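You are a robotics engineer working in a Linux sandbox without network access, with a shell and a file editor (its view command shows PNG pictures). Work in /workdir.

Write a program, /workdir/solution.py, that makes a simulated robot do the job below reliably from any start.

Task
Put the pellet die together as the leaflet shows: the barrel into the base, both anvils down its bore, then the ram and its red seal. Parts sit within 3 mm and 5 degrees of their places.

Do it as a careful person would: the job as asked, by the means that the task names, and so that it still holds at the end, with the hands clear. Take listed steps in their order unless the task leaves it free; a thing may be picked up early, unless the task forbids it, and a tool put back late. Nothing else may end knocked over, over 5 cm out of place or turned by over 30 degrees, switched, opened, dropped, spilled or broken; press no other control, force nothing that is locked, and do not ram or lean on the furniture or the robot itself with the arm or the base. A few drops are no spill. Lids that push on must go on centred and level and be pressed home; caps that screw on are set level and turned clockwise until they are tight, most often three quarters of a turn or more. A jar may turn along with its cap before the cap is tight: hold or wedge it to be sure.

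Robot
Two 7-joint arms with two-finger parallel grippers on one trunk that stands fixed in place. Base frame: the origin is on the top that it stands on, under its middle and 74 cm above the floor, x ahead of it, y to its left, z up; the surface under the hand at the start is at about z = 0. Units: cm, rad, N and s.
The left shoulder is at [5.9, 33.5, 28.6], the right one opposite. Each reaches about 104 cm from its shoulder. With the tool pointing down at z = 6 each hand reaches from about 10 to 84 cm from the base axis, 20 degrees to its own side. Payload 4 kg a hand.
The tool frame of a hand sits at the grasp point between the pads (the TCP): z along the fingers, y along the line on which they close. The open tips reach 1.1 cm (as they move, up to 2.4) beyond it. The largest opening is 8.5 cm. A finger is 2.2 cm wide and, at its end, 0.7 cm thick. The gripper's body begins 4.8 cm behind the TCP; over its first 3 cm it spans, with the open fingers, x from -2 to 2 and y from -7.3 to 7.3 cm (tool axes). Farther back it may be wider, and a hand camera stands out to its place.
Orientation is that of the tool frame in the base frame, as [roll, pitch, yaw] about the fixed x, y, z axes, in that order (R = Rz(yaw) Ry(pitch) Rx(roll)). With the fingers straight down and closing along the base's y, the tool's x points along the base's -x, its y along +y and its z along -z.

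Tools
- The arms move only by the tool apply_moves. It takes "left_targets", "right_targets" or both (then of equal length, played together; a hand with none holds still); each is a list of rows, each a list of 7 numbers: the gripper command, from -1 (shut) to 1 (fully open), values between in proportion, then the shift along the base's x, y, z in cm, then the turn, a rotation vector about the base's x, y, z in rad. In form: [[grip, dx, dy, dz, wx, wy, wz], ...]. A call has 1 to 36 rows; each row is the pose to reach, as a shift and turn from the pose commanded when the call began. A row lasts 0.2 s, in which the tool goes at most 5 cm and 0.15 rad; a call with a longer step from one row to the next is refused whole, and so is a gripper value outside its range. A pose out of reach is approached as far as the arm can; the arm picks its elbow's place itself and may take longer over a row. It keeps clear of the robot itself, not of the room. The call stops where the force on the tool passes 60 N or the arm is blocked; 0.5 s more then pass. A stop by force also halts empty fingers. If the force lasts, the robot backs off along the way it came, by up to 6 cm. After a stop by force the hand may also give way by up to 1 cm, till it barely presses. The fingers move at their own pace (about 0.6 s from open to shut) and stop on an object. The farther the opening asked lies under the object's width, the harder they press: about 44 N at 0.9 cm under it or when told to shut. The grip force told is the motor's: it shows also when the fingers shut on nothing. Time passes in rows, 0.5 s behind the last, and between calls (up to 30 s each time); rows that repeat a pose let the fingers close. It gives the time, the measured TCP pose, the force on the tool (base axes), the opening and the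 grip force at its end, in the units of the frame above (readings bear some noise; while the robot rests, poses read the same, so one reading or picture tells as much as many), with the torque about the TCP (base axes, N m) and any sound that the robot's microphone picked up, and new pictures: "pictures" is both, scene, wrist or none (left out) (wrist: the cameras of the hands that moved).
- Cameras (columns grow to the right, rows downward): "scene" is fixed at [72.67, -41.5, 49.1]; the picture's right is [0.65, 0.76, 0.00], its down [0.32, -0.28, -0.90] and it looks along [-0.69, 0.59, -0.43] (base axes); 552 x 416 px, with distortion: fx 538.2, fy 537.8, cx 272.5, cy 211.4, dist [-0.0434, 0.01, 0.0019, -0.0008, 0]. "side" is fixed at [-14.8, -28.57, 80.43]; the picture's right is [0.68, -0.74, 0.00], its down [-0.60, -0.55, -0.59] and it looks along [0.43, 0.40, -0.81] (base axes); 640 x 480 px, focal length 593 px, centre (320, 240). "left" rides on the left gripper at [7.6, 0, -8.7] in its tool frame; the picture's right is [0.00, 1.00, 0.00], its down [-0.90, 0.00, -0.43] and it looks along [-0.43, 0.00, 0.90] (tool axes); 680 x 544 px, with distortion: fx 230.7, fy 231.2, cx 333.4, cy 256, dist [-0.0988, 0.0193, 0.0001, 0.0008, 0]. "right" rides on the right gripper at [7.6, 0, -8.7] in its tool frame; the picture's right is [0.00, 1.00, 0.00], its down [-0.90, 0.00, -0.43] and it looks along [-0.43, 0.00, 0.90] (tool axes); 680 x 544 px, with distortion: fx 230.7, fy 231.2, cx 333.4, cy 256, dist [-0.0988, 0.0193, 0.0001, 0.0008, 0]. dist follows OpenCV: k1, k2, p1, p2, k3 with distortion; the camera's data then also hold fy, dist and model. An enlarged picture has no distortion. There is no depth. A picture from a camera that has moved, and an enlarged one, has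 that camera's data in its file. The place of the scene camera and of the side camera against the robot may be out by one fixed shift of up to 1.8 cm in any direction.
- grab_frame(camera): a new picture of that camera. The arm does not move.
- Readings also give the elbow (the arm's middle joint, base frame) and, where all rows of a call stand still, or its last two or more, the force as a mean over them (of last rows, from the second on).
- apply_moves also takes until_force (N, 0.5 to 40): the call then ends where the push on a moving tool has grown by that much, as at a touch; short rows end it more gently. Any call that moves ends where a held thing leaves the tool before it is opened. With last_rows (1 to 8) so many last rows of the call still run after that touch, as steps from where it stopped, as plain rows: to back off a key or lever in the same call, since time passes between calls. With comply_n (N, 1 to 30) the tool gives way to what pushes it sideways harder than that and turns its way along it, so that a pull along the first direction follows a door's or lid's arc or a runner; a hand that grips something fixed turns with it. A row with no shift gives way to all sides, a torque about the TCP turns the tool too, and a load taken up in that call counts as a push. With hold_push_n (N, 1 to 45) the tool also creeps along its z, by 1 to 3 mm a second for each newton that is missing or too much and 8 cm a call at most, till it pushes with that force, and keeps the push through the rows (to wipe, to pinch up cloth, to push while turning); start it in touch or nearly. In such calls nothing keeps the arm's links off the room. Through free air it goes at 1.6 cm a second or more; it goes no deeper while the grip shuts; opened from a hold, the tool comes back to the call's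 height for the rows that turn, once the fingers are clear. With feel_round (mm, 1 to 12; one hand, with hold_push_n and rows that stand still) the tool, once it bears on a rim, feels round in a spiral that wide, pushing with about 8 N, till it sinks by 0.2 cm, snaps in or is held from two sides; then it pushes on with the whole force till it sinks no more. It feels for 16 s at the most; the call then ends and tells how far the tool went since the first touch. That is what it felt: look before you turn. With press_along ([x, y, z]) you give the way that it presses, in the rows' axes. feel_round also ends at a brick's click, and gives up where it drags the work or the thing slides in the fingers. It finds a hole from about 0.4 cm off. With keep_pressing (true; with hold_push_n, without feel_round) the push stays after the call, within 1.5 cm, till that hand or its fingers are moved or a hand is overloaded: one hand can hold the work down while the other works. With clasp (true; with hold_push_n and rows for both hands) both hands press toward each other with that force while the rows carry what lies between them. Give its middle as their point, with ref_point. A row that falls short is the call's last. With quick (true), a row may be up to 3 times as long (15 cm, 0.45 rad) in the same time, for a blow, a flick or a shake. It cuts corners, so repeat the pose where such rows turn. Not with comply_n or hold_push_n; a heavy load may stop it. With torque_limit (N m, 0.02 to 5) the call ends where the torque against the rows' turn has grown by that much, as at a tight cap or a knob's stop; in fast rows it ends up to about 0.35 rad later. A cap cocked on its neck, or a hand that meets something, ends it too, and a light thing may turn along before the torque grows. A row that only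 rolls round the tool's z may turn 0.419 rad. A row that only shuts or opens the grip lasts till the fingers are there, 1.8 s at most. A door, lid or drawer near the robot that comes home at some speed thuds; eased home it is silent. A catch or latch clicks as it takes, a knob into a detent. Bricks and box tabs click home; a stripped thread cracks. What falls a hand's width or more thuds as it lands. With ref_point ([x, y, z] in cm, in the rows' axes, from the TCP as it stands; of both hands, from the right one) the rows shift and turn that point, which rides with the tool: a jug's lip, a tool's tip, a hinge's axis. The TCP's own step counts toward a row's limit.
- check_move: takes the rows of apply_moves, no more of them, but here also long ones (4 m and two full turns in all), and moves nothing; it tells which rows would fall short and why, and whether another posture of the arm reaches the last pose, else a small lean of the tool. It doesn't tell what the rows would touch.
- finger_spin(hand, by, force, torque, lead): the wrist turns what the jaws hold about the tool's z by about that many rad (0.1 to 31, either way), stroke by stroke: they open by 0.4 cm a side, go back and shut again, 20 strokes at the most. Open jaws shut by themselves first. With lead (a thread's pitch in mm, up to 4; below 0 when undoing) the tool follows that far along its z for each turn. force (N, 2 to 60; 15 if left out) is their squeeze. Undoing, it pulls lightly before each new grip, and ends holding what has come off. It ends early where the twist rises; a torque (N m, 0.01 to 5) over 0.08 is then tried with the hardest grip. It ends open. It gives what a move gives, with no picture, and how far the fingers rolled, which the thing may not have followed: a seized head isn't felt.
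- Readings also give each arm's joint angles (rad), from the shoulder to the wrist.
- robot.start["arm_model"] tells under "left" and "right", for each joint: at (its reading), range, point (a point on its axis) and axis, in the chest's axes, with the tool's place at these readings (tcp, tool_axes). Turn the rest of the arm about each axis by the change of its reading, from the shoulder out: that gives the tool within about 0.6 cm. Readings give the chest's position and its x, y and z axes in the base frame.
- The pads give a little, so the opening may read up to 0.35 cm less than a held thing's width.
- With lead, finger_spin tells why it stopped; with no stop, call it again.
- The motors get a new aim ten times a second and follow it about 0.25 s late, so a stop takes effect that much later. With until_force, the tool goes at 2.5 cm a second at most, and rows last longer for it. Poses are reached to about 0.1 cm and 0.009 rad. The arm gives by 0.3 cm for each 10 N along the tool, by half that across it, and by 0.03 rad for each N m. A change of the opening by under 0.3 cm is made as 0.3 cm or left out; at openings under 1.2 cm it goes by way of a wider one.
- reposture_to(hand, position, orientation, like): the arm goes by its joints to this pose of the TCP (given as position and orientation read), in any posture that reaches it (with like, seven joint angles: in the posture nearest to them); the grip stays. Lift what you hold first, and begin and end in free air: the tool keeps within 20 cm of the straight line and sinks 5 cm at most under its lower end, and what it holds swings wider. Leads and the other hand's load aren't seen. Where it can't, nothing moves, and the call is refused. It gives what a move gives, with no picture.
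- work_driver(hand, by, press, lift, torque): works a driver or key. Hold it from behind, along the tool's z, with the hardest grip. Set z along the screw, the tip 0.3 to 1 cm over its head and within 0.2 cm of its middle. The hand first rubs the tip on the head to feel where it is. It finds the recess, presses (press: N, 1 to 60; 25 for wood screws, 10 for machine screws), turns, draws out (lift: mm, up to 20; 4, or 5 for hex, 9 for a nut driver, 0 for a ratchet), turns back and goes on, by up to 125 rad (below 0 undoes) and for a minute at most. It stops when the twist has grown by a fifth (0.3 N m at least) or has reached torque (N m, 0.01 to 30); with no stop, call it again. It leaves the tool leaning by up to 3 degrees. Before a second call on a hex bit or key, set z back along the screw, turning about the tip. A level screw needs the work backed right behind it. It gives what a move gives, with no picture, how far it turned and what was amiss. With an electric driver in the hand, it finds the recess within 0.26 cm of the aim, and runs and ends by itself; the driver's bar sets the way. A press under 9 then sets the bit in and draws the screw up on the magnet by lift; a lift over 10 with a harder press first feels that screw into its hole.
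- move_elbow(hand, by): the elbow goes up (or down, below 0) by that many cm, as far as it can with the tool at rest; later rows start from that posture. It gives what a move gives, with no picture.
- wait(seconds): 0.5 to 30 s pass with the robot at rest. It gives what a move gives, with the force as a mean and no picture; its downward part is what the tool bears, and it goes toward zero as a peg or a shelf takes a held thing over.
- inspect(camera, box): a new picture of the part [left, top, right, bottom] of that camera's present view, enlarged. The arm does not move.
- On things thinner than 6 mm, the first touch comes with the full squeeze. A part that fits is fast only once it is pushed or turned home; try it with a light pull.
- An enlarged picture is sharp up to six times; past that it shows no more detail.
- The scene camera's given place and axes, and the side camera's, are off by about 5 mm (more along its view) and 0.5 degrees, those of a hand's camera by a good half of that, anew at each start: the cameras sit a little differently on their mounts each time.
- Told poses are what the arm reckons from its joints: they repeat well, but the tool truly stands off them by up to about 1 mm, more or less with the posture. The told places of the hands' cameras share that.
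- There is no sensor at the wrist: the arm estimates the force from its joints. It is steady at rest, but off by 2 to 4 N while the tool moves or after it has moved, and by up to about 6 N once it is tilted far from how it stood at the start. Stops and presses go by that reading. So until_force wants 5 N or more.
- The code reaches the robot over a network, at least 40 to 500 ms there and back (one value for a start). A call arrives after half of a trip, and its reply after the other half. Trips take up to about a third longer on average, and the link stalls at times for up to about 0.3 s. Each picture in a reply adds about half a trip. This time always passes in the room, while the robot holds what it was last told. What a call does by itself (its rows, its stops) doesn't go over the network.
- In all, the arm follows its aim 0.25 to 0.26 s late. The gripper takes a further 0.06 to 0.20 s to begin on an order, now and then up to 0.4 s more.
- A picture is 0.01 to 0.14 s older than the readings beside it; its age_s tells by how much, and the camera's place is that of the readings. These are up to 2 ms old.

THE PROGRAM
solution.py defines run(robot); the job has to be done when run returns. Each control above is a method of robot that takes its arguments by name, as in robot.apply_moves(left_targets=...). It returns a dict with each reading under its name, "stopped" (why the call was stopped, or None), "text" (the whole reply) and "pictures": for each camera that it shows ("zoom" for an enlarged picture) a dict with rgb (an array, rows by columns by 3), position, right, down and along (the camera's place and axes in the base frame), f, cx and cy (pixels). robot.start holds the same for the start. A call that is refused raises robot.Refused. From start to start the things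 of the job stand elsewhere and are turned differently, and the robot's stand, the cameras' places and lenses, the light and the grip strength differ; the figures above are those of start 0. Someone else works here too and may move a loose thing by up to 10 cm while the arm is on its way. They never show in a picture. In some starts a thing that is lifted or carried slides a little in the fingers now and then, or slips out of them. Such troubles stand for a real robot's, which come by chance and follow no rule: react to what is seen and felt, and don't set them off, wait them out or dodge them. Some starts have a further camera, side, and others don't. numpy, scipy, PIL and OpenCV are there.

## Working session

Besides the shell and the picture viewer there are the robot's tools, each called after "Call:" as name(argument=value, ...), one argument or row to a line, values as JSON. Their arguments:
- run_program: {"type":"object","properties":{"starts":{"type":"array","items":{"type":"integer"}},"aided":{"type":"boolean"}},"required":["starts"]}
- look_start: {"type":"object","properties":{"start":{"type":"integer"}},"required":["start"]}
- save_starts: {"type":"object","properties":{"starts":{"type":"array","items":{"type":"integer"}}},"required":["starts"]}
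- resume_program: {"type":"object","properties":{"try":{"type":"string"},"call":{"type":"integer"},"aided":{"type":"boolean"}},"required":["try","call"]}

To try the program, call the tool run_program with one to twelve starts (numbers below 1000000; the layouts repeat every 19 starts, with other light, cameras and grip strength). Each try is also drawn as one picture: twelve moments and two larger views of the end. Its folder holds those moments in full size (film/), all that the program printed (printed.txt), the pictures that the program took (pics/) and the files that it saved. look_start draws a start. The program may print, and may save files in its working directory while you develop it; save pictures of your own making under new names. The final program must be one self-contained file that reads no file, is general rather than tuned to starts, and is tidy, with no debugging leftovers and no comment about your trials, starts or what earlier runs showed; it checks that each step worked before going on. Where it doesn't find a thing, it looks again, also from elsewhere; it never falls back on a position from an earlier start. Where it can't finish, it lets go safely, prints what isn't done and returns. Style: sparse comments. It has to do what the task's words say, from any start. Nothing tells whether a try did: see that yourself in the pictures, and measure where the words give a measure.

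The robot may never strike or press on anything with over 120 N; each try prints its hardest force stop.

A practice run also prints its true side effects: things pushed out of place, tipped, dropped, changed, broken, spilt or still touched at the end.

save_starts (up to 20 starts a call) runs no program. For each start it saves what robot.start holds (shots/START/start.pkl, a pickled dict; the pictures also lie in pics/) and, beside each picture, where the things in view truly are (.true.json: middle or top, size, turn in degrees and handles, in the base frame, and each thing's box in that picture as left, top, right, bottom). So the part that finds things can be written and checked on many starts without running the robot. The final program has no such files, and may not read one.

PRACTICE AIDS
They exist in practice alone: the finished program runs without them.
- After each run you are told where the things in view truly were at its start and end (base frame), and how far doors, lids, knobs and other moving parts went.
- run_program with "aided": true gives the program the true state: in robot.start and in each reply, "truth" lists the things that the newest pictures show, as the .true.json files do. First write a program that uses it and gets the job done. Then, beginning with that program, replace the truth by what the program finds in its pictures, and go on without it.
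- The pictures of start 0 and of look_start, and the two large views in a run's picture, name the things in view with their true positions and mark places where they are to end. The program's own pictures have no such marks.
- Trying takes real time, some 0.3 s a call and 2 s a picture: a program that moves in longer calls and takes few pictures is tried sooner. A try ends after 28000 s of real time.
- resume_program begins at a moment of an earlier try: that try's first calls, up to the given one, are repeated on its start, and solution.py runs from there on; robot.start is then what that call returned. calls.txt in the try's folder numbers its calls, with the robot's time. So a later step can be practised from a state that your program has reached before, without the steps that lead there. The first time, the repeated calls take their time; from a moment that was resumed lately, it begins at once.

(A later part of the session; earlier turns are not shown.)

```bash
cd /workdir && sed -n 1,300p p5_work.py
```

```text
# ---------------------------------------------------------------- the job

@dataclass
class Hold:
    """How deep the finger tips go below a part's top, and the openings before and in the grip."""
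    depth: float
    open: float
    shut: float


# For each part a hold with room to spare and one for cramped places.
# The seal is only just pinched: squeezed oval, it would cock on the ram.
HOLDS = {BARREL: (Hold(2.0, 5.6, 0), Hold(1.4, 4.7, 0)), ANVIL: (Hold(0.5, 3.0, 0), Hold(0.42, 2.0, 0)),
         RAM: (Hold(1.6, 3.0, 0), Hold(1.3, 2.0, 0)), SEAL: (Hold(0.7, 4.2, 2.44), Hold(0.55, 3.2, 2.44))}
MOUTHS = {BARREL: 2.4, ANVIL: 5.6, RAM: 5.6, SEAL: 9.4}
ROLLS = np.arange(24) * np.pi / 12
GRIP_LEANS = (0, 0.15, -0.15, 0.3, -0.3, 0.45, -0.45, 0.6)
SAFE_HEIGHT = 37.0
ATTEMPTS = 12


class Unfinished(Exception):
    """The job can't be taken further."""


@dataclass
class Site:
    """Where a part is set: the place of its middle, and the height of the face that it enters."""
    middle: np.ndarray
    mouth: float
    entry: float

    def release(self, part, held):
        """Where the part's middle is when it is home or the finger tips meet the face; None if too high."""
        tips = apply(np.linalg.inv(held), finger_solids(2 * part.radius)[0].corners)[:, 2].min()
        height = max(self.middle[2], self.mouth - tips + 0.04)
        return None if self.mouth - (height - part.height / 2) < self.entry else np.array([*self.middle[:2], height])


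def held_pose(part, lean, depth, width, corner=None):
    """The part's pose in a tool that leans about its closing line, with a pad's corner on the axis.

    `corner` is 1 or -1 for the one that leads when the lean has that sign, and 0 for the pad's middle.
    """
    turn, corner = DOWN @ pose(turn=lean * Y), np.sign(lean) if corner is None else corner
    nose = (-corner * (PAD_HALF - PAD_CORNER), 0, tip_reach(width) - PAD_CORNER)
    return np.linalg.inv(shifted(turn, (part.height / 2 - depth + PAD_CORNER) * UP - apply(turn, nose)))


def righted(tool, held, middle):
    """The tool pose nearest to `tool` that holds the part upright at `middle`."""
    now = tool @ held
    return pose(middle) @ np.linalg.inv(along(now[:3, 3], now[:3, 2])) @ tool


class Job(Bench):
    """The moves: looking, picking, seating and pressing."""

    def __init__(self, robot):
        super().__init__(robot)
        self.bore_probed = False

    # ---- getting about

    def effort(self, hand, tools, width, solids):
        """The cost of working in these poses; infinite if out of reach or too tight."""
        cost = max(hand.strain(tool) for tool in tools) + 1.5 * tilt(tools[0]) ** 2
        if cost == np.inf:
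            return cost
        room = np.min([clearances(apply(tool, hand_cloud(width)), solids, 1.6) for tool in tools], 0)
        return cost + 0.5 * np.sum(1.6 / room - 1) if room.min() > 0.08 else np.inf

    def way(self, hand, goal, onward=()):
        """Legs to the goal that are clear of the room and that the arm can go through, or None."""
        lowest = 12.0 if flat_gap(hand.aim, goal) > 8 else 0.0
        legs = hand.route(goal, self.obstacles(hand), lowest)
        if not legs: print("  no route")  #DBG
        return legs if legs and hand.reaches(*legs, onward or [goal]) else None

    def park(self, hand):
        while gap(hand.aim, hand.rest) > 3:
            if legs := self.way(hand, hand.rest):
                return hand.follow(legs)
            if not hand.retrace(self.obstacles(hand)):
                return hand.reposture(self.obstacles(hand))

    def first_open(self, options):
        """The cheapest of the (cost, hand, poses, ...) options whose poses the arm can go through, and the way there."""
        options = sorted((o for o in options if o[0] < np.inf), key=lambda o: o[0])
        for fresh in (False, True):
            refused = []
            for option in options:
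                _, hand, poses, *_ = option
                if len(refused) >= 20 or any(h is hand and swing_between(p, poses[0]) < 0.3
                                             and abs(tilt(p) - tilt(poses[0])) < 0.1 for h, p in refused):
                    continue
                self.park(self.other(hand))
                if fresh and not hand.retrace(self.obstacles(hand)) and not hand.load:
                    self.park(hand)
                onward = [m for a, b in zip(poses, poses[1:]) for m in hand.crossing(a, b, gap(a, b) > 10)[::-2][::-1]]
                if legs := self.way(hand, poses[0], onward):
                    return option, legs
                refused.append((hand, poses[0]))
        return None, None

    def visit(self, spot, distance, across=None, odds=None):
        """Bring a hand's camera over the spot, its picture's width along `across` if given."""
        near = np.linalg.norm(SPOTS - spot, axis=1) < 11
        weights = np.ones(near.sum()) if odds is None else odds[near]
        screens, options = self.standing(), []
        for hand in [h for h in self.hands if h.load] or self.hands:
            solids = self.obstacles(hand)
            for yaw, lean in grid(ROLLS[::2], (0, 0.25, -0.25, 0.5, -0.5)):
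                tool = tool_pose((0, 0, 0), yaw, lean * Y)
                tool[:3, 3] = spot - distance * tool[:3, 2] - apply(tool, hand.mount[:3, 3])
                if self.leaflet is None:
                    tool = backed(tool, max(0, SAFE_HEIGHT - 3 - tool[2, 3]) / -tool[2, 2])
                hidden = hidden_by(screens, apply(tool, hand.mount[:3, 3]), SPOTS[near]) @ weights / (weights.sum() + 1e-12)
                cost = self.effort(hand, [tool], FULL_WIDTH, solids) + 3 * lean ** 2 + 8 * hidden
                cost += gap(hand.aim, tool) / 40 + 0.1 * swing_between(hand.aim, tool) + max(0, 8 - wrist_of(tool)[0]) / 6
                options.append((cost + (0 if across is None else 2 * (tool[:3, 0] @ across) ** 2), hand, [tool]))
        option, legs = self.first_open(options)
        if option is None:
            return None
        option[1].follow(legs)
        return option[1]

    # ---- finding

    def survey(self):
        for name, picture in self.robot.start["pictures"].items():
            self.read_furniture(View(picture), (), 2 * (name in ("left", "right")))
        for hand in self.hands:
            hand.move(shifted(hand.aim, max(0, SAFE_HEIGHT - hand.aim[2, 3]) * UP))
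            hand.calibrate()
            hand.unwind()
            self.glance(hand)
        for spot in grid((22, 50), (0, 30, -30), (0,)):
            if self.holder is None and (hand := self.visit(np.array(spot, float), 45)):
                self.glance(hand)
        if self.holder is None:
            raise Unfinished("the parts holder wasn't found")
        if hand := self.visit(self.holder[:3, 3], 38, self.holder[:3, 0]):
            self.scan(hand, [self.base, *self.pieces], self.odds(self.pieces))
        for side in (1, -1):
            spot = apply(self.holder, (-10, 10 * side, 0))
            if self.leaflet_rank < 4.6 and (hand := self.visit(spot, 42, self.holder[:3, 1])):
                self.glance(hand)
        self.find([self.base])
        self.find(self.pieces, looks=3, needed=False)

    def find(self, things, looks=16, needed=True):
        """Look at one place after another, the likeliest first, for those that aren't known."""
        missing = [t for t in things if t.at is None]
        odds = self.odds(missing) if missing else None
        for i in range(looks):
            if all(t.at is not None for t in missing):
                break
            if i == looks // 2 and needed:
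                missing[0].decoys.clear()
                odds = np.sqrt(odds * self.odds(missing))
            best = np.argsort(-odds)[:300]
            discs = np.linalg.norm(SPOTS[best, None] - SPOTS, axis=2) < 11
            disc = discs[np.argmax(discs @ odds)]
            spot = odds[disc] @ SPOTS[disc] / odds[disc].sum()
            print(f"  look {i} at {spot.round(0)} for {[t.part.name for t in missing if t.at is None]}")  #DBG
            if hand := self.visit(spot, 32, odds=odds):
                self.scan(hand, missing, odds, fallen=i > 3)
            odds[disc] *= 0.6
        lacking = [t.part.name for t in missing if t.at is None]
        if lacking and needed:
            raise Unfinished(f"the {lacking[0]} wasn't found")
        return not lacking

    def track_die(self, hand):
        if not self.examine(hand, self.base):
            self.base.lose()
            self.scan(hand, [self.base], self.odds([self.base]))
            raise Setback("the die isn't where it was")

    # ---- picking

    def die_site(self, thing):
        mouth = MOUTHS[thing.part]
        if thing.part is SEAL:
            return Site(self.die_pose(mouth + 0.3)[:3, 3], mouth, 0.1)
        floor = mouth - 0.2 if thing.part is ANVIL else thing.seat
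        return Site(self.die_pose(floor)[:3, 3], self.die_pose(mouth)[2, 3], 0.28)

    def spare_site(self, thing):
        """A free place to set a part down: the socket for the ram, else the table between the arms."""
        if thing.part is RAM:
            return Site(apply(self.holder, HOLDER.socket + (HOLDER.top + RAM.height / 2) * UP), HOLDER.socket_top, 0.5)
        solids = self.standing([thing]) + list(HOLDER.solids(self.holder))
        ends = self.base.at[:3, 3], self.holder[:3, 3]
        spots = [t * ends[0] + (1 - t) * ends[1] + d for t in (0.35, 0.5, 0.65) for d in [0 * X, *4 * circle(6), *8 * circle(8)]]

        def cost(spot):
            room = clearances(spot * [1, 1, 0] + np.outer((0.5, 10), UP), solids, 7).min()
            return sum(min(h.strain(tool_pose(spot, bearing(spot - h.shoulder))), 2) for h in self.hands) - room

        return Site(min(spots, key=cost) * [1, 1, 0] + thing.part.height / 2 * UP, 0.0, -0.5)

    def placings(self, hand, part, held, width, site, solids):
        """(cost, tool pose) for each way of bringing the held part to the site."""
        middle = site.release(part, held)
        if middle is None:
            return []
        tools, hover = [pose(middle, roll * UP) @ np.linalg.inv(held) for roll in ROLLS], self.hover(part, site, middle)
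        costs = [self.effort(hand, [shifted(t, 0.6 * UP), shifted(t, hover * UP), backed(t, 6)], width, solids) for t in tools]
        return [(cost, tool) for cost, tool in zip(costs, tools) if cost < np.inf]

    @staticmethod
    def hover(part, site, middle):
        return site.mouth + part.height / 2 + 1.6 - middle[2]

    @staticmethod
    def grips(thing, hold, cramped):
        """(the part's pose, lean, the part's pose in the tool) for each grip that is worth trying."""
        part, width = thing.part, 2 * thing.part.radius
        if tilt(thing.at) < 1.2:
            kinds = grid(GRIP_LEANS + (-0.6, 0.75), (1, -1)) if cramped else grid(GRIP_LEANS, (None,))
            return [(thing.at, lean, held_pose(part, lean, hold.depth, width, corner)) for lean, corner in kinds]
        depth, trailing = (hold.depth, 1) if part.radius > 1 else (hold.depth - 0.25, -1)
        leans = (0.55, 0.7, 0.85, 1.0, 1.15, -0.55, -0.7, -0.85, -1.0) if cramped else (0.7, 0.85, -0.7)
        return [(thing.at @ end, lean, held_pose(part, lean, depth, width, trailing * np.sign(lean)))
                for end, lean in grid((np.eye(4), DOWN), leans)]

    @staticmethod
    def lifted(thing, tool):
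        return shifted(tool, (4.0 if thing.part is RAM else 2.0) * UP)

    def pick_options(self, thing, site, cramped):
        part, hold, options = thing.part, HOLDS[thing.part][cramped], []
        for hand in self.hands:
            solids = [s for s in self.obstacles(hand, thing) if s.high[2] < 45 or s in POST]
            for at, lean, held in self.grips(thing, hold, cramped):
                picks, top = [], apply(at, part.radius * circle(8) + part.height / 2 * UP)
                for roll in ROLLS if tilt(at) < 1.2 else bearing(at[2, :2]) + np.array([0, np.pi]):
                    tool = at @ pose(turn=roll * UP) @ np.linalg.inv(held)
                    poses = [backed(tool, 5), tool, self.lifted(thing, tool)]
                    if (cost := self.effort(hand, poses, hold.open, solids)) < np.inf:
                        picks.append((cost + 4 * hidden_by(solids, apply(tool, hand.mount[:3, 3]), top).mean(), poses))
                places = self.placings(hand, part, held, hold.open, site, solids) if picks else []
                extra = 5 * lean ** 2 + 0.3 * (lean != 0) + 0.5 * (gap(hand.aim, hand.rest) < 3) + 3 * cramped
                for cost, poses in picks if places else []:
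                    total, place = min(((c + 0.1 * abs(hand.twist(p) - hand.twist(poses[1])), p) for c, p in places),
                                       key=lambda p: p[0])
                    total += cost + extra + 0.1 * abs(hand.twist(poses[0]) - hand.twist(hand.aim))
                    options.append((total, hand, poses + [shifted(place, 3 * UP), place], held, hold))
        return options

    def plan_pick(self, thing):
        """A grip that suits the die, or else one that lets the part be set down in a better place."""
        for site in (self.die_site(thing), self.spare_site(thing)):
            options = self.pick_options(thing, site, False)
            option, legs = self.first_open([o for o in options if o[0] < 6])
            if option is None:
                option, legs = self.first_open([o for o in options if o[0] >= 6] + self.pick_options(thing, site, True))
            if option:
                return option, legs
        thing.decoys.append(thing.at[:3, 3])
        thing.lose()
        raise Setback("no grip reaches it")

    def pick(self, thing):
        (cost, hand, (_, grasp, *_), held, hold), legs = self.plan_pick(thing)
        print(f"  pick {thing.part.name} with {hand.side} cost {cost:.1f} tilt {tilt(grasp):.2f} lean {tilt(held):.2f} open {hold.open} twist {hand.twist(grasp):.1f} at {thing.at[:3, 3].round(1)} t{np.degrees(tilt(thing.at)):.0f}")  #DBG
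        hand.grip(hold.open)
        hand.follow(legs)
        if hand.mount_score < 0.7:
            hand.calibrate()
            hand.grip(hold.open)
        self.review(hand, thing)
        for short in (1.0, 0.0):
            before = thing.at
            if not self.examine(hand, thing):
                thing.decoys.append(before[:3, 3])
                thing.lose()
                raise Setback("it isn't where it was")
            axis = thing.at[:3, 2] * np.sign(thing.at[:3, 2] @ before[:3, 2])
            grasp = pose(thing.at[:3, 3], np.cross(before[:3, 2], axis)) @ pose(-before[:3, 3]) @ grasp
            tight = self.effort(hand, [grasp], hold.open, self.obstacles(hand, thing)) == np.inf
            if tight or gap(before, thing.at) > 1.5 or axis @ before[:3, 2] < np.cos(0.25):
                raise Setback("it lies otherwise than was thought")
            if short:
                hand.move(backed(grasp, 4), backed(grasp, short), step=1.0, until_force=12)
        hand.move(grasp, step=0.3, until_force=12)
        hand.grip(hold.shut)
        if abs(hand["opening"] - 2 * thing.part.radius) > 0.4:
            hand.grip(hold.open)
            hand.move(backed(hand.aim, 5))
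            thing.fell = True
            raise Setback("the fingers missed it")
        hand.load, hand.held, hand.hold = thing, held, hold
        hand.move(self.lifted(thing, hand.aim), step=0.8)
        self.check_load(hand)
        return hand
```

```bash
cd /workdir && sed -n 300,570p p5_work.py
```

```text
        return hand

    def sight_load(self, hand):
        """Measure how the part sits in the fingers; tells whether it was seen.

        One picture tells little about distance, so a slide is sought along the plumb line first.
        """
        part = hand.load.part
        view = hand.zoom((hand.aim @ hand.held)[:3, 3], part.extent + 0.5)
        pinch = pose((part.height - hand.hold.depth) / 2 * UP)
        forms = [Squeezed(part, hand.held[1, :3], loss) for loss in (0, 0.016, 0.032, 0.05, 0.075)] if part is SEAL else [part]
        expected, closing = hand.aim @ hand.held @ pinch, hand.aim[:3, 1]
        level = unit(np.cross(closing, UP))
        plumb = np.cross(level, closing)
        options = dict(screens=hand.fingers() + self.standing(), prior=expected, axes=np.column_stack([level, closing, plumb]),
                       window=0.12 * view.scale(expected[:3, 3]))
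        guesses, sigma = nudged(expected, 0.08, [level, plumb]), [0.03 if part is SEAL else 0.08, 0.03, 0.1, 0.004, 0.03, 0.004]
        shapes = [Stack([(form, -pinch[2, 3])]) for form in forms]
        at, score, shape = max(((*best_fit(view, s, guesses, sigma, **options), s) for s in shapes), key=lambda r: r[1])
        small = view.shrunk(14 / view.scale(expected[:3, 3]))
        for enough, aside, play in ((0.45, [0], 0.04), (0.36, np.arange(-0.6, 0.7, 0.15), 1)):
            if score < enough or (gap(at, expected) > 0.15 and play < 1):
                guesses = [pose(expected[:3, 3] + x * level + z * plumb, turn * closing) @ pose(-expected[:3, 3]) @ expected
                           for x, z, turn in grid(aside, np.arange(-2.4, 0.8, 0.15), np.arange(-0.6, 0.7, 0.15))]
                guesses = sorted(guesses, key=lambda g: -agreement(small, shape, g, options["screens"][:6]))[:10]
                slid, slid_score = best_fit(view, shape, [at] + guesses, [play, 0.03, 1, 0.004, 0.5, 0.004], **options)
                if slid_score > score + 0.08:
                    at, score = slid, slid_score
        at = at @ np.linalg.inv(pinch)
        DEV.note(hand, view, hand.load, at, score, "held", shape.layers[0][0], options["screens"], np.linalg.inv(hand.held) @ np.linalg.inv(hand.aim) @ at)  #DBG
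        if score > 0.28:
            hand.held = np.linalg.inv(hand.aim) @ at
        return score > 0.28

    def check_load(self, hand):
        thing = hand.load
        pinched = hand["opening"] > 2 * thing.part.radius - 0.5
        if not (pinched and (self.sight_load(hand) or thing.part is not SEAL)):
            thing.lose((hand.aim @ hand.held)[:3, 3])
            hand.load, thing.fell = None, True
            hand.grip(hand.hold.open)
            raise Setback("it slipped from the fingers")

    # ---- seating

    def carry(self, hand, site):
        """Bring the held part over the site; tells whether this grip allows that."""
        part, options = hand.load.part, []
        for cost, tool in self.placings(hand, part, hand.held, hand.hold.open, site, self.obstacles(hand)):
            above = shifted(tool, self.hover(part, site, (tool @ hand.held)[:3, 3]) * UP)
            options.append((cost + 0.15 * abs(hand.twist(tool) - hand.twist(hand.aim)), hand, [above, tool]))
        option, legs = self.first_open(options)
        if option:
            hand.follow(legs)
        return option is not None

    def lower(self, hand, site, feel):
        """Lower the held part into the site; returns how far it stays above its place."""
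        part = hand.load.part
        middle = site.release(part, hand.held)
        if middle is None:
            raise Setback("it has shifted in the fingers")
        goal = righted(hand.aim, hand.held, middle)
        entry = site.mouth + part.height / 2 - middle[2]
        hand.move(shifted(goal, (max(entry, 0) + 0.45) * UP), step=0.5, until_force=12)
        press = 0.4 if part in (BARREL, RAM) and site.mouth else 0.0

        def shortfall():
            self.check_load(hand)
            return (hand.aim @ hand.held)[2, 3] - middle[2]

        hand.play([shifted(goal, -press * UP)], 0.12, until_force=8)
        print("  lower:", hand.reading["stopped"], hand["contact_force"])  #DBG
        short = shortfall()
        if feel and short > max(0.2, entry - 0.25):
            hand.play([hand.aim] * 2, 1, hold_push_n=8, feel_round=4, press_along=[0, 0, -1])
            print("  feel:", hand.reading["text"][:400])  #DBG
            short = shortfall()
        if press and 0.2 < short < entry - 0.25:
            hand.play([shifted(hand.aim, -(short + 1.0) * UP)], 0.12, until_force=30)
            short = shortfall()
        print(f"  short {short:.2f} of entry {entry:.2f}")  #DBG
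        return short

    def release(self, hand):
        thing = hand.load
        thing.at, hand.load = hand.aim @ hand.held, None
        hand.grip(hand.hold.open)
        hand.move(backed(hand.aim, 6), step=1.0)

    def set_aside(self, hand):
        thing = hand.load
        site = self.spare_site(thing)
        if not self.carry(hand, site):
            raise Unfinished(f"the {thing.part.name} can't be set down")
        self.review(hand, None)
        self.check_load(hand)
        site = self.spare_site(thing) if thing.part is RAM else site
        if self.lower(hand, site, True) > 0.5:
            hand.move(shifted(hand.aim, 2 * UP), step=0.5)
            raise Setback("it can't be set down there")
        self.release(hand)

    def insert(self, hand):
        thing = hand.load
        if not self.carry(hand, self.die_site(thing)):
            self.set_aside(hand)
            raise Setback("it needs another grip")
        for attempt in range(4):
            self.track_die(hand)
            self.check_load(hand)
            site = self.die_site(thing)
            above = righted(hand.aim, hand.held, np.array([*site.middle[:2], site.mouth + thing.part.height / 2 + 1.2]))
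            if flat_gap(above, hand.aim) < 0.6 and swing_between(above, hand.aim) < 0.08:
                short = self.lower(hand, site, attempt > 0 and thing.part is not SEAL)
                if thing.part is RAM and short < -0.25 and self.bore_is_deeper(hand):
                    hand.move(shifted(hand.aim, 5 * UP), step=0.5)
                    self.pieces[2].seated = False
                    self.pieces[2].lose(self.base.at[:3, 3])
                    raise Setback("an anvil is missing from the bore")
                if short < (0.3 if thing.part is SEAL else 0.2):
                    thing.entered = True
                    return self.release(hand)
            hand.move(above, step=0.5)
        self.set_aside(hand)
        raise Setback("it doesn't go in")

    def bore_is_deeper(self, hand):
        hand.play([shifted(hand.aim, -0.8 * UP)], 0.12, until_force=8)
        self.check_load(hand)
        return (hand.aim @ hand.held)[2, 3] < self.die_pose(hand.load.seat - 0.6)[2, 3]

    def on_axis(self, hand, thing, heights):
        """The part's pose on the die's axis near one of the heights, or None."""
        part = thing.part
        view = hand.zoom(self.die_pose(np.mean(heights))[:3, 3], part.extent + 0.5 + np.ptp(heights) / 3)
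        screens, window = self.screens(hand, thing), 0.12 * view.scale(self.die_pose(heights[0])[:3, 3])
        guesses = [self.die_pose(z) for z in heights]
        at, score = best_fit(view, part, guesses, [0.06, 0.06, 0.3, 0.03, 0.03, 0.03], window, screens=screens)
        if score < 0.6 and part is not ANVIL:
            cocked = [shifted(g, 0.1 * d) @ pose(turn=0.15 * np.cross(UP, d)) for g in (at, guesses[-1]) for d in circle(8)]
            at, score = best_fit(view, part, [at] + cocked, [0.15, 0.15, 0.3, 0.1, 0.1, 0.1], window, screens=screens)
        DEV.note(hand, view, thing, at, score, "on_axis", part, screens)  #DBG
        return at if score > (0.5 if part is ANVIL else SEEN) and flat_gap(at, self.base.at) < 0.45 else None

    def press(self, thing):
        """Push a part that stands proud home with the finger tips."""
        part, width = thing.part, 1.7 if thing.part.bore else 0.0
        floor = MOUTHS[ANVIL] - 0.45 if part is ANVIL else thing.seat
        travel = thing.at[2, 3] - self.die_pose(floor)[2, 3]
        options = []
        for hand, lean, roll in grid(self.hands, GRIP_LEANS, ROLLS):
            held = held_pose(part, lean, 0, width)
            tool = self.die_pose(floor) @ pose(turn=roll * UP) @ np.linalg.inv(held)
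            poses = [shifted(tool, (travel + 1.8) * UP), tool]
            cost = self.effort(hand, poses, width, self.obstacles(hand, thing, self.base))
            options.append((cost + 4 * abs(lean) + gap(hand.aim, tool) / 30 + 0.2 * swing_between(hand.aim, tool), hand, poses, held))
        option, legs = self.first_open(options)
        if option is None:
            raise Setback("no hand reaches to press it")
        _, hand, _, held = option
        hand.grip(width)
        hand.follow(legs)
        self.track_die(hand)
        goal = righted(hand.aim, held, self.die_pose(floor)[:3, 3])
        hand.move(shifted(goal, (travel + 0.4) * UP), step=0.4, until_force=12)
        stop = hand.play([shifted(goal, -0.3 * UP)], 0.12)
        for _ in range(4):
            short = hand.measured()[2, 3] - goal[2, 3]
            print(f"  press short {short:.2f}", hand["contact_force"], stop)  #DBG
            if stop or hand["contact_force"][2] > 48:
                break
            stop = hand.play([shifted(hand.aim, -np.clip(short + 0.3, 0.3, 0.6) * UP)], 0.12)
            if short < 0.15:
                break
        thing.at = self.die_pose(floor)
        hand.move(shifted(hand.aim, (travel + 4.5) * UP), step=0.8)
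        return hand

    def confirm(self, hand, thing):
        """See that the part is home, pressing it there if it stands proud."""
        part = thing.part
        proud = MOUTHS[part] + part.height / 2
        heights = np.linspace(MOUTHS[ANVIL] - 0.2, proud, 4) if part is ANVIL else np.arange(thing.seat, proud + 0.1, 0.25)
        for _ in range(3):
            self.track_die(hand)
            at = self.on_axis(hand, thing, heights)
            if part is ANVIL and (at is None or at[2, 3] < MOUTHS[ANVIL] - 0.3):
                thing.seated = True
                return
            if at is None:
                break
            if abs(at[2, 3] - self.die_pose(thing.seat)[2, 3]) < 0.2 and tilt(at) < 0.07:
                thing.seated = True
                return
            thing.at = at
            hand = self.press(thing)
        thing.lose(self.base.at[:3, 3])
        thing.fell = True
        raise Setback("it isn't home")

    # ---- the whole job

    def step(self, thing):
        hand = next((h for h in self.hands if h.load), None)
        if hand:
            self.check_load(hand)
        self.find([self.base])
        if hand and hand.load is not thing:
            return self.set_aside(hand)
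        if thing.entered:
            hand = self.visit(self.base.at[:3, 3], 28)
            if hand is None:
                raise Setback("no camera gets near the die")
        else:
            if hand is None and self.fell_in(thing):
                thing.seated = True
                return
            if hand is None:
                self.find([thing])
                hand = self.pick(thing)
            self.bore_probed |= thing.part is RAM
            self.insert(hand)
        self.confirm(hand, thing)
        print(f"The {thing.part.name} is in place.")

    def fell_in(self, thing):
        """Whether an anvil that was lost over the bore lies nowhere near; the ram's depth then tells for sure."""
        if thing.part is not ANVIL or self.bore_probed or thing.at is not None or thing.last is None:
            return False
        return flat_gap(pose(thing.last), self.base.at) < 1 and not self.find([thing], looks=2, needed=False)

    def assemble(self):
        self.survey()
        while thing := next((t for t in self.pieces if not t.seated), None):
            thing.attempts += 1
            if thing.attempts > ATTEMPTS:
                raise Unfinished(f"the {thing.part.name} failed too often")
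            try:
                self.step(thing)
            except (Setback, self.robot.Refused) as trouble:
                print(f"Trying the {thing.part.name} again: {trouble}.")

    def stand_clear(self):
        for hand in self.hands:
            try:
                if hand.load:
                    self.set_aside(hand)
            except (Setback, Unfinished, self.robot.Refused):
                if hand.load:
                    hand.play([shifted(hand.aim, -hand.aim[2, 3] * UP)], 0.5, until_force=8)
                    self.release(hand)
            self.park(hand)


def run(robot):
    job = Job(robot)
    try:
        job.assemble()
    except (Setback, Unfinished, robot.Refused) as trouble:
        left = ", ".join(t.part.name for t in job.pieces if not t.seated)
        print(f"Stopped, as {trouble}. Not in place: {left}.")
    try:
        job.stand_clear()
    except (Setback, robot.Refused) as trouble:
        print(f"The hands aren't parked: {trouble}.")
```

```bash
cd /workdir && cat p2_scene.py p3_arms.py
```

```text
# ---------------------------------------------------------------- leaflet, nipple and holder

LEAFLET_SLOPE = np.array([0, 0.5, 0.866])
LEAFLET_MARKS = np.array([(x, -9.65, 0) + s * LEAFLET_SLOPE
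                          for x, s in ((-1.7, 12.6), (-5.3, 9.6), (4.9, 9.0), (15.0, 5.4))])
LEAFLET = Solid(grid((-22.5, 22.5), (-11, 11), (0,)) + grid((-22.5, 22.5), (4.5, 7.5), (27.5,)))


def find_leaflet(view):
    """The leaflet's pose from the red seals printed on it, and how well they match."""
    _, _, stats, blobs = cv2.connectedComponentsWithStats(view.red.astype(np.uint8))
    areas, blobs = stats[1:, cv2.CC_STAT_AREA], blobs[1:]
    best = None, 0.0
    if not 3 <= len(blobs) < 400:
        return best
    spots = []
    for mark in LEAFLET_MARKS:
        points = view.on_plane(blobs, mark[2])
        sizes = areas / np.array([view.scale(p) for p in points]) ** 2
        spots.append(np.vstack([points[(sizes > 0.6) & (sizes < 9) & (areas > 4)], [1e3, 1e3, 0]]))
    for a, b in itertools.combinations(range(len(spots)), 2):
        span = LEAFLET_MARKS[b] - LEAFLET_MARKS[a]
        for p, q in grid(spots[a][:-1], spots[b][:-1]):
            if abs(np.linalg.norm(q - p) - np.linalg.norm(span)) > 1.2:
                continue
            at = pose(turn=(bearing(q - p) - bearing(span)) * UP)
            at[:3, 3] = (p + q) / 2 - apply(at, LEAFLET_MARKS[a] + span / 2)
            misses = [np.linalg.norm(s - m, axis=1).min() for s, m in zip(spots, apply(at, LEAFLET_MARKS))]
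            score = sum(max(0, 1 - (miss / 1.3) ** 2) for miss in misses)
            in_front = (apply(np.linalg.inv(at), view.eye) - LEAFLET_MARKS[0]) @ np.cross(X, LEAFLET_SLOPE) > 0
            if in_front and score > best[1]:
                best = at, score
    return best


def find_nipple(view, at):
    """The direction in which the brass nipple stands out of the base, or None."""
    r, _, b = view.channels
    brass = ((r - b) / (r + b + 20) > 0.25) & ~view.red
    ways = circle(72)
    pixels = view.project([at[:3, 3] + ways * radius + z * UP for radius, z in grid(np.arange(3.9, 5.5, 0.3), (-0.2, 0.1))])
    u, v = np.clip(pixels, 0, view.size - 1).astype(int).T
    counts = (brass[v, u] & view.inside(pixels).T).sum(1)
    return ways[np.argmax(counts)] if counts.max() >= 4 else None


def fit_holder(view, guess, screens, spread=0.5):
    sigma = [2 * spread, 2 * spread, 0.05, 0.002, 0.002, spread / 6]
    return fit(view, HOLDER, guess, sigma, spread * view.scale(guess[:3, 3]), screens)


def find_holder(view, screens):
    """The pose of the blue plate, and how well its edges match."""
    r, _, b = view.channels
    blue = (b - r) / (b + r + 20)
    best = None, 0.0
    for level in np.clip(np.median(blue), -0.06, 0.06) + np.array([0.06, 0.1, 0.15]):
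        mask = cv2.morphologyEx((blue > level).astype(np.uint8), cv2.MORPH_OPEN, np.ones((3, 3)))
        for outline in cv2.findContours(mask, cv2.RETR_EXTERNAL, cv2.CHAIN_APPROX_SIMPLE)[0]:
            if cv2.contourArea(outline) < 600:
                continue
            (x, y), sides, angle = cv2.minAreaRect(view.on_plane(outline, HOLDER.top)[:, :2].astype(np.float32))
            if np.abs(np.sort(sides)[::-1] - 2 * HOLDER.half).max() > 3 or np.hypot(x, y) > 100:
                continue
            yaw = np.radians(angle) + (np.pi / 2 if sides[0] < sides[1] else 0)
            for turn in (yaw, yaw + np.pi):
                at, score = fit_holder(view, pose((x, y, 0), turn * UP), screens, 1.0)
                if score > best[1]:
                    best = at, score
    return best


# ---------------------------------------------------------------- arms

FULL_WIDTH, WRIST, UPPER_ARM, FOREARM = 8.5, 30.95, 42.08, 31.43
DOWN = pose(turn=np.pi * X)
TABLE = box((-200, 200), (-200, 200), (-50, -0.02))
POST = [rod((0, 0, 0), (0, 0, 9), 5.1), box((-11.2, 8.0), (-2.8, 2.8), (8.7, 11.3)),
        rod((0, 0, 11), (-13, 0, 60), 2.6)]


class Setback(Exception):
    """A step went wrong in a way that another attempt may mend."""


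@lru_cache(maxsize=64)
def finger_solids(width):
    tip, half, solids = tip_reach(width), PAD_HALF, []
    bend = [(half - PAD_CORNER * (1 - np.sin(a)), tip - PAD_CORNER * (1 - np.cos(a))) for a in np.radians([0, 30, 60, 90])]
    for side in (1, -1):
        face, back = side * width / 2, side * (width / 2 + PAD_THICKNESS)
        solids.append(Solid([(s * x, y, z) for s, y, (x, z) in
                             grid((1, -1), (face, back), bend + [(half, tip - PAD_LENGTH)])]))
        solids.append(Solid(grid((-0.8, 0.8), (back, back + side * 0.5), (tip - 0.9,))
                            + grid((-0.8, 0.8), (back, back + side * 1.0), (tip - 3.6,))))
        solids.append(Solid(grid((-1.9, 1.9), (back, back + side * 1.0), (tip - 3.6,))
                            + grid((-2, 2), (face + side * 3.3,), (tip - 4.7,))
                            + grid((-2, 2), (side * 1.0, side * 6.9), (-7.5,))))
    return solids


@lru_cache(maxsize=64)
def hand_cloud(width):
    """Points on the outside of the hand, in the tool's frame."""
    body = [box((-2.2, 2.2), (-7.1, 7.1), (-9.8, -6.2)), box((-7, 10.2), (-2.1, 2.1), (-11.9, -7.7)),
            box((3.5, 8.2), (-5, 5), (-16.4, -13.1)), rod((0, 0, -8), (0, 0, -22), 4.4, 10),
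            rod((0, 0, -22), (0, 0, -WRIST - 4.5), 5.5, 8)]
    fingers = finger_solids(width)
    return np.vstack([s.wires(1.2 if i % 3 == 2 else 0.8) for i, s in enumerate(fingers)] + [s.wires(3.5) for s in body])


def tool_pose(position, yaw, swing=(0, 0, 0)):
    """A tool that points down, turned by `yaw` and then swung about its own axes."""
    return pose(position, yaw * UP) @ DOWN @ pose(turn=swing)


def yaw_and_swing(tool):
    swing = turn_between(np.eye(4), along((0, 0, 0), -tool[:3, 2]))
    level = pose(turn=-swing) @ tool
    return bearing(level[:3, 0]), swing @ level[:3, :3]


def wrist_of(tool):
    return tool[:3, 3] - WRIST * tool[:3, 2]


def backed(tool, by):
    return shifted(tool, -by * tool[:3, 2])


def densified(path, step, turn):
    poses = []
    for a, b in zip(path, path[1:]):
        shift, swing = b[:3, 3] - a[:3, 3], turn_between(a, b)
        n = int(max(1, np.ceil(np.linalg.norm(shift) / step), np.ceil(np.linalg.norm(swing) / turn)))
        for k in np.arange(1, n + 1) / n:
            m = pose(turn=k * swing) @ a
            m[:3, 3] = a[:3, 3] + k * shift
            poses.append(m)
    return poses


class Hand:
    """One arm with its gripper and camera."""

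    def __init__(self, robot, side):
        self.robot, self.side = robot, side
        self.reading, self.lens = robot.start, robot.start["pictures"][side]
        self.aim = self.measured()
        self.width = FULL_WIDTH
        self.mount = self.told_mount = np.linalg.inv(self.aim) @ View(self.lens).frame
        self.mount_score = 0.0
        foot, joint = np.array(robot.start["arm_model"][side]["point"][:2]) + robot.start["chest position"]
        self.shoulder = np.array([foot[0], foot[1], joint[2]])
        outward = 0.6 * np.sign(self.shoulder[1])
        self.rest = tool_pose(self.shoulder + 33 * heading(outward) + 9 * UP, outward)
        self.load = self.held = self.hold = None
        self.trail = []

    def __getitem__(self, name):
        return np.array(self.reading[f"{self.side}_{name}"], float)

    def measured(self):
        return pose(self["position"], Rotation.from_euler("xyz", self["orientation"]).as_rotvec())

    @property
    def opening(self):
        return round(float(self["opening"]), 1)

    # ---- pictures

    def expected_view(self):
        return View(self.lens, self.aim @ self.mount)

    def view_of(self, picture):
        """The camera's told place is steadier than the told TCP, so the aim is taken from it."""
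        self.aim = View(picture).frame @ np.linalg.inv(self.told_mount)
        return View(picture, self.aim @ self.mount)

    def look(self):
        return self.view_of(self.robot.grab_frame(camera=self.side)["pictures"][self.side])

    def enlarge(self, pixel, half_height):
        size = self.expected_view().size
        half = np.clip(half_height, size[1] / 12, size[1] / 2 - 2) * size / size[1]
        middle = np.clip(pixel, half + 1, size - half - 1)
        reply = self.robot.inspect(camera=self.side, box=np.rint([*middle - half, *middle + half]).astype(int).tolist())
        return self.view_of(reply["pictures"]["zoom"])

    def zoom(self, point, radius):
        wide = self.expected_view()
        pixel = wide.project(point)
        if not wide.inside(pixel):
            return self.look()
        return self.enlarge(pixel, np.abs(wide.project(point + radius * wide.frame[:3, 1]) - pixel).max())

    def calibrate(self):
        """Find where the camera truly sits from how it sees the pads."""
        self.grip(3.0)
        view = View(self.zoom(apply(self.aim, 0.6 * UP), 2.3).picture, self.told_mount)
        options = dict(sigma=[0.5] * 3 + [0.004] * 3, prior=np.eye(4))
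        guesses = [pose(self.told_mount[:3, :3] @ d) for d in grid((-0.22, 0, 0.22), (-0.22, 0, 0.22), (-0.45, 0, 0.45))]
        rough, _ = best_fit(view, Pads(self["opening"]), guesses, window=18, **options)
        at, score = max((fit(view, Pads(self["opening"] + d), rough, window=6, **options) for d in (-0.01, 0.01, 0.03)),
                        key=lambda r: r[1])
        if score > max(self.mount_score, 0.45):
            self.mount, self.mount_score = np.linalg.inv(at) @ self.told_mount, score
        print(f"  calibrate {self.side} {score:.2f}", (self.mount - self.told_mount)[:3, 3].round(2))  #DBG

    # ---- shape

    def fingers(self):
        return [s.placed(self.aim) for s in finger_solids(self.opening)]

    def screens(self):
        """What rides on the hand and hides things from its camera."""
        return self.fingers() + ([self.load.part.solid.placed(self.aim @ self.held)] if self.load else [])

    def cloud(self):
        points = hand_cloud(self.opening)
        return np.vstack([points, apply(self.held, self.load.part.solid.wires(1.0))]) if self.load else points

    def column(self):
        foot = self.shoulder * [1, 1, 0]
        return [rod(foot, self.shoulder, 4.9), rod(self.shoulder - 5.5 * UP, self.shoulder + 5.5 * UP, 7.0)]

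    def links(self):
        elbow, wrist = self["elbow"], wrist_of(self.aim)
        return [rod(self.shoulder, elbow, 5.5, 8), rod(elbow, wrist, 5.5, 8), rod(wrist, backed(self.aim, -3)[:3, 3], 9, 8)]

    # ---- reach

    def twist(self, tool):
        return wrap(yaw_and_swing(tool)[0] - bearing(wrist_of(tool) - self.shoulder))

    def strain(self, tool):
        """How near the arm, with its elbow up, comes to its limits; infinite beyond them."""
        span = wrist_of(tool) - self.shoulder
        length = np.linalg.norm(span)
        if not 24.9 < length < 72.3:
            return np.inf
        out = span / length
        lift = unit(UP - out * out[2])
        ahead = (UPPER_ARM ** 2 - FOREARM ** 2 + length ** 2) / (2 * length)
        forearm = unit(span - ahead * out - np.sqrt(UPPER_ARM ** 2 - ahead ** 2) * lift)
        bend, twist = np.arccos(np.clip(forearm @ tool[:3, 2], -1, 1)), abs(self.twist(tool))
        if bend > 1.95 or twist > 2.8:
            return np.inf
        excess = np.array([(29 - length) / 3, (length - 66) / 4, (bend - 1.6) / 0.3, (0.35 - bend) / 0.25, (twist - 2.1) / 0.5])
        return float(np.sum(np.maximum(excess, 0) ** 2))

    def crossing(self, a, b, curved):
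        """A path on which the wrist's last joint stays clear of its stop."""
        (yaw, swing_a), (_, swing_b) = yaw_and_swing(a), yaw_and_swing(b)
        span_a, span_b = wrist_of(a) - self.shoulder, wrist_of(b) - self.shoulder
        sweep = wrap(bearing(span_b) - bearing(span_a))
        turn = sweep + self.twist(b) - self.twist(a)
        count = int(2 + gap(a, b) / 3 + abs(turn) / 0.25 + np.linalg.norm(swing_b - swing_a) / 0.12)
        path = []
        for t in np.arange(1, count + 1) / count:
            m = tool_pose((1 - t) * a[:3, 3] + t * b[:3, 3], yaw + t * turn, (1 - t) * swing_a + t * swing_b)
            if curved:
                radius = (1 - t) * np.hypot(*span_a[:2]) + t * np.hypot(*span_b[:2])
                wrist = self.shoulder + radius * heading(bearing(span_a) + t * sweep)
                m = shifted(m, (wrist - wrist_of(m)) * [1, 1, 0])
            path.append(m)
        return path

    def route(self, goal, solids, lowest=0.0):
        """Legs that lead up, across and down without touching the solids, or None."""
        start, cloud = self.aim, self.cloud()

        def room(tool):
            return clearances(apply(tool, cloud), solids, 2.0).min()

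        ends = [(end, room(end)) for end in (start, goal)]
        level = max(start[2, 3], goal[2, 3], lowest)
        best = None, -np.inf
        for rise, out, back, curved in sorted(grid((0, 4, 9, 16, 26), (0, 5, 11), (0, 5, 11), (False, True)), key=sum):
            a, b = backed(start, out), backed(goal, back)
            height = max(level + rise, a[2, 3], b[2, 3])
            if rise and height > 48:
                continue
            top_a, top_b = (shifted(m, (height - m[2, 3]) * UP) for m in (a, b))
            legs = [densified([start, a, top_a], 2, 1), self.crossing(top_a, top_b, curved), densified([top_b, b, goal], 2, 1)]
            slack = 0.0
            for tool in itertools.chain(*legs):
                free = room(tool)
                need = min([1.5] + [0.8 * r + 0.12 * gap(tool, end) for end, r in ends])
                slack = min(slack, free - need + 0.05)
                stuck = gap(tool, start) > 3 and self.strain(tool) == np.inf
                if stuck or slack <= best[1] or free < min([0.4] + [r - 0.1 for _, r in ends]):
                    break
            else:
                best = legs, slack
                if slack >= 0:
                    break
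        return best[0]

    # ---- moves

    def rows(self, poses):
        rows, last = [], np.zeros(3)
        for m in poses:
            turn = turn_between(self.aim, m)
            last = min((turn + k * 2 * np.pi * unit(turn) for k in (-1, 0, 1)), key=lambda t: np.linalg.norm(t - last))
            rows.append([2 * self.width / FULL_WIDTH - 1, *(m[:3, 3] - self.aim[:3, 3]).tolist(), *last.tolist()])
        return {f"{self.side}_targets": rows}

    def reaches(self, *paths):
        share = 34 // len(paths)
        poses = [path[i] for path in paths for i in np.unique(np.linspace(len(path) - 1, 0, share).round().astype(int))]
        try:
            text = self.robot.check_move(**self.rows(poses))["text"]
        except self.robot.Refused as refusal:
            print("  check refused", refusal)  #DBG
            return False
        if "every row is in reach" not in text: print("  check:", text[:300])  #DBG
        return "every row is in reach" in text

    def play(self, path, step, **options):
        """Run through the poses; returns why the arm stopped on the way, or None."""
        poses = densified([self.aim] + list(path), step, 0.11)
        while poses:
            count = min(36, next((i for i, m in enumerate(poses) if swing_between(self.aim, m) > 1.6), 36))
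            batch, poses = poses[:count], poses[count:]
            self.reading = self.robot.apply_moves(**self.rows(batch), **options)
            self.aim = batch[-1]
            if self.reading["stopped"]:
                self.aim = self.measured()
                return self.reading["stopped"]
        return None

    def move(self, *path, step=4.5, **options):
        """Go through free air."""
        step = min(step, 3.0) if self.load else step
        stop = self.play(path, step, **options)
        if stop and "left the tool" in stop and not self.load:
            passed = int(np.argmin([gap(self.aim, m) for m in path]))
            stop = self.play(path[passed:], step, **options)
        reached = self.measured()
        if stop or gap(reached, self.aim) > 0.6 or swing_between(reached, self.aim) > 0.05:
            self.aim = reached
            raise Setback(f"the {self.side} arm stopped short: {stop or 'out of reach'}")

    def unwind(self):
        """Turn the last joint away from its stop."""
        sense = np.sign(self.robot.start["arm_model"][self.side]["axis"][-1][2])
        turn = -0.5 * sense * self["joint angles"][-1]
        self.move(pose(self.aim[:3, 3], turn * UP) @ shifted(self.aim, -self.aim[:3, 3]))

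    def follow(self, legs):
        self.trail = legs[0][-1:]
        for i, leg in enumerate(legs):
            if gap(self.aim, leg[-1]) > 0.3 or swing_between(self.aim, leg[-1]) > 0.01:
                self.move(*leg)
            self.trail += leg * (i > 0)

    def retrace(self, solids):
        """Go back along the last way as far as that is still free; tells whether the hand moved."""
        trail, self.trail = self.trail[::-1], []
        trail = list(itertools.dropwhile(lambda m: m[2, 3] < self.aim[2, 3] - 0.5, trail))
        path = list(itertools.takewhile(lambda m: clearances(apply(m, self.cloud()), solids, 1).min() > 0.05,
                                        densified([self.aim] + trail, 1.5, 0.1)))
        if path:
            print("  retrace", len(path))  #DBG
            self.move(*path)
        return bool(path)

    def reposture(self, solids):
        """Rise clear of the table and go to the rest by the joints."""
        rise = densified([self.aim, shifted(self.aim, max(0, self.rest[2, 3] - self.aim[2, 3]) * UP)], 2, 1)
        self.play(itertools.takewhile(lambda m: clearances(apply(m, self.cloud()), solids, 1).min() > 0.05, rise), 3)
        if self.measured()[2, 3] < 22:
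            raise Setback(f"the {self.side} arm finds no way out")
        print("  reposture")  #DBG
        self.reading = self.robot.reposture_to(hand=self.side, position=self.rest[:3, 3].tolist(),
                                               orientation=Rotation.from_matrix(self.rest[:3, :3]).as_euler("xyz").tolist())
        self.aim = self.measured()

    def grip(self, width):
        if width != self.width:
            self.width = width
            self.reading = self.robot.apply_moves(**self.rows([self.aim] * 2))
```

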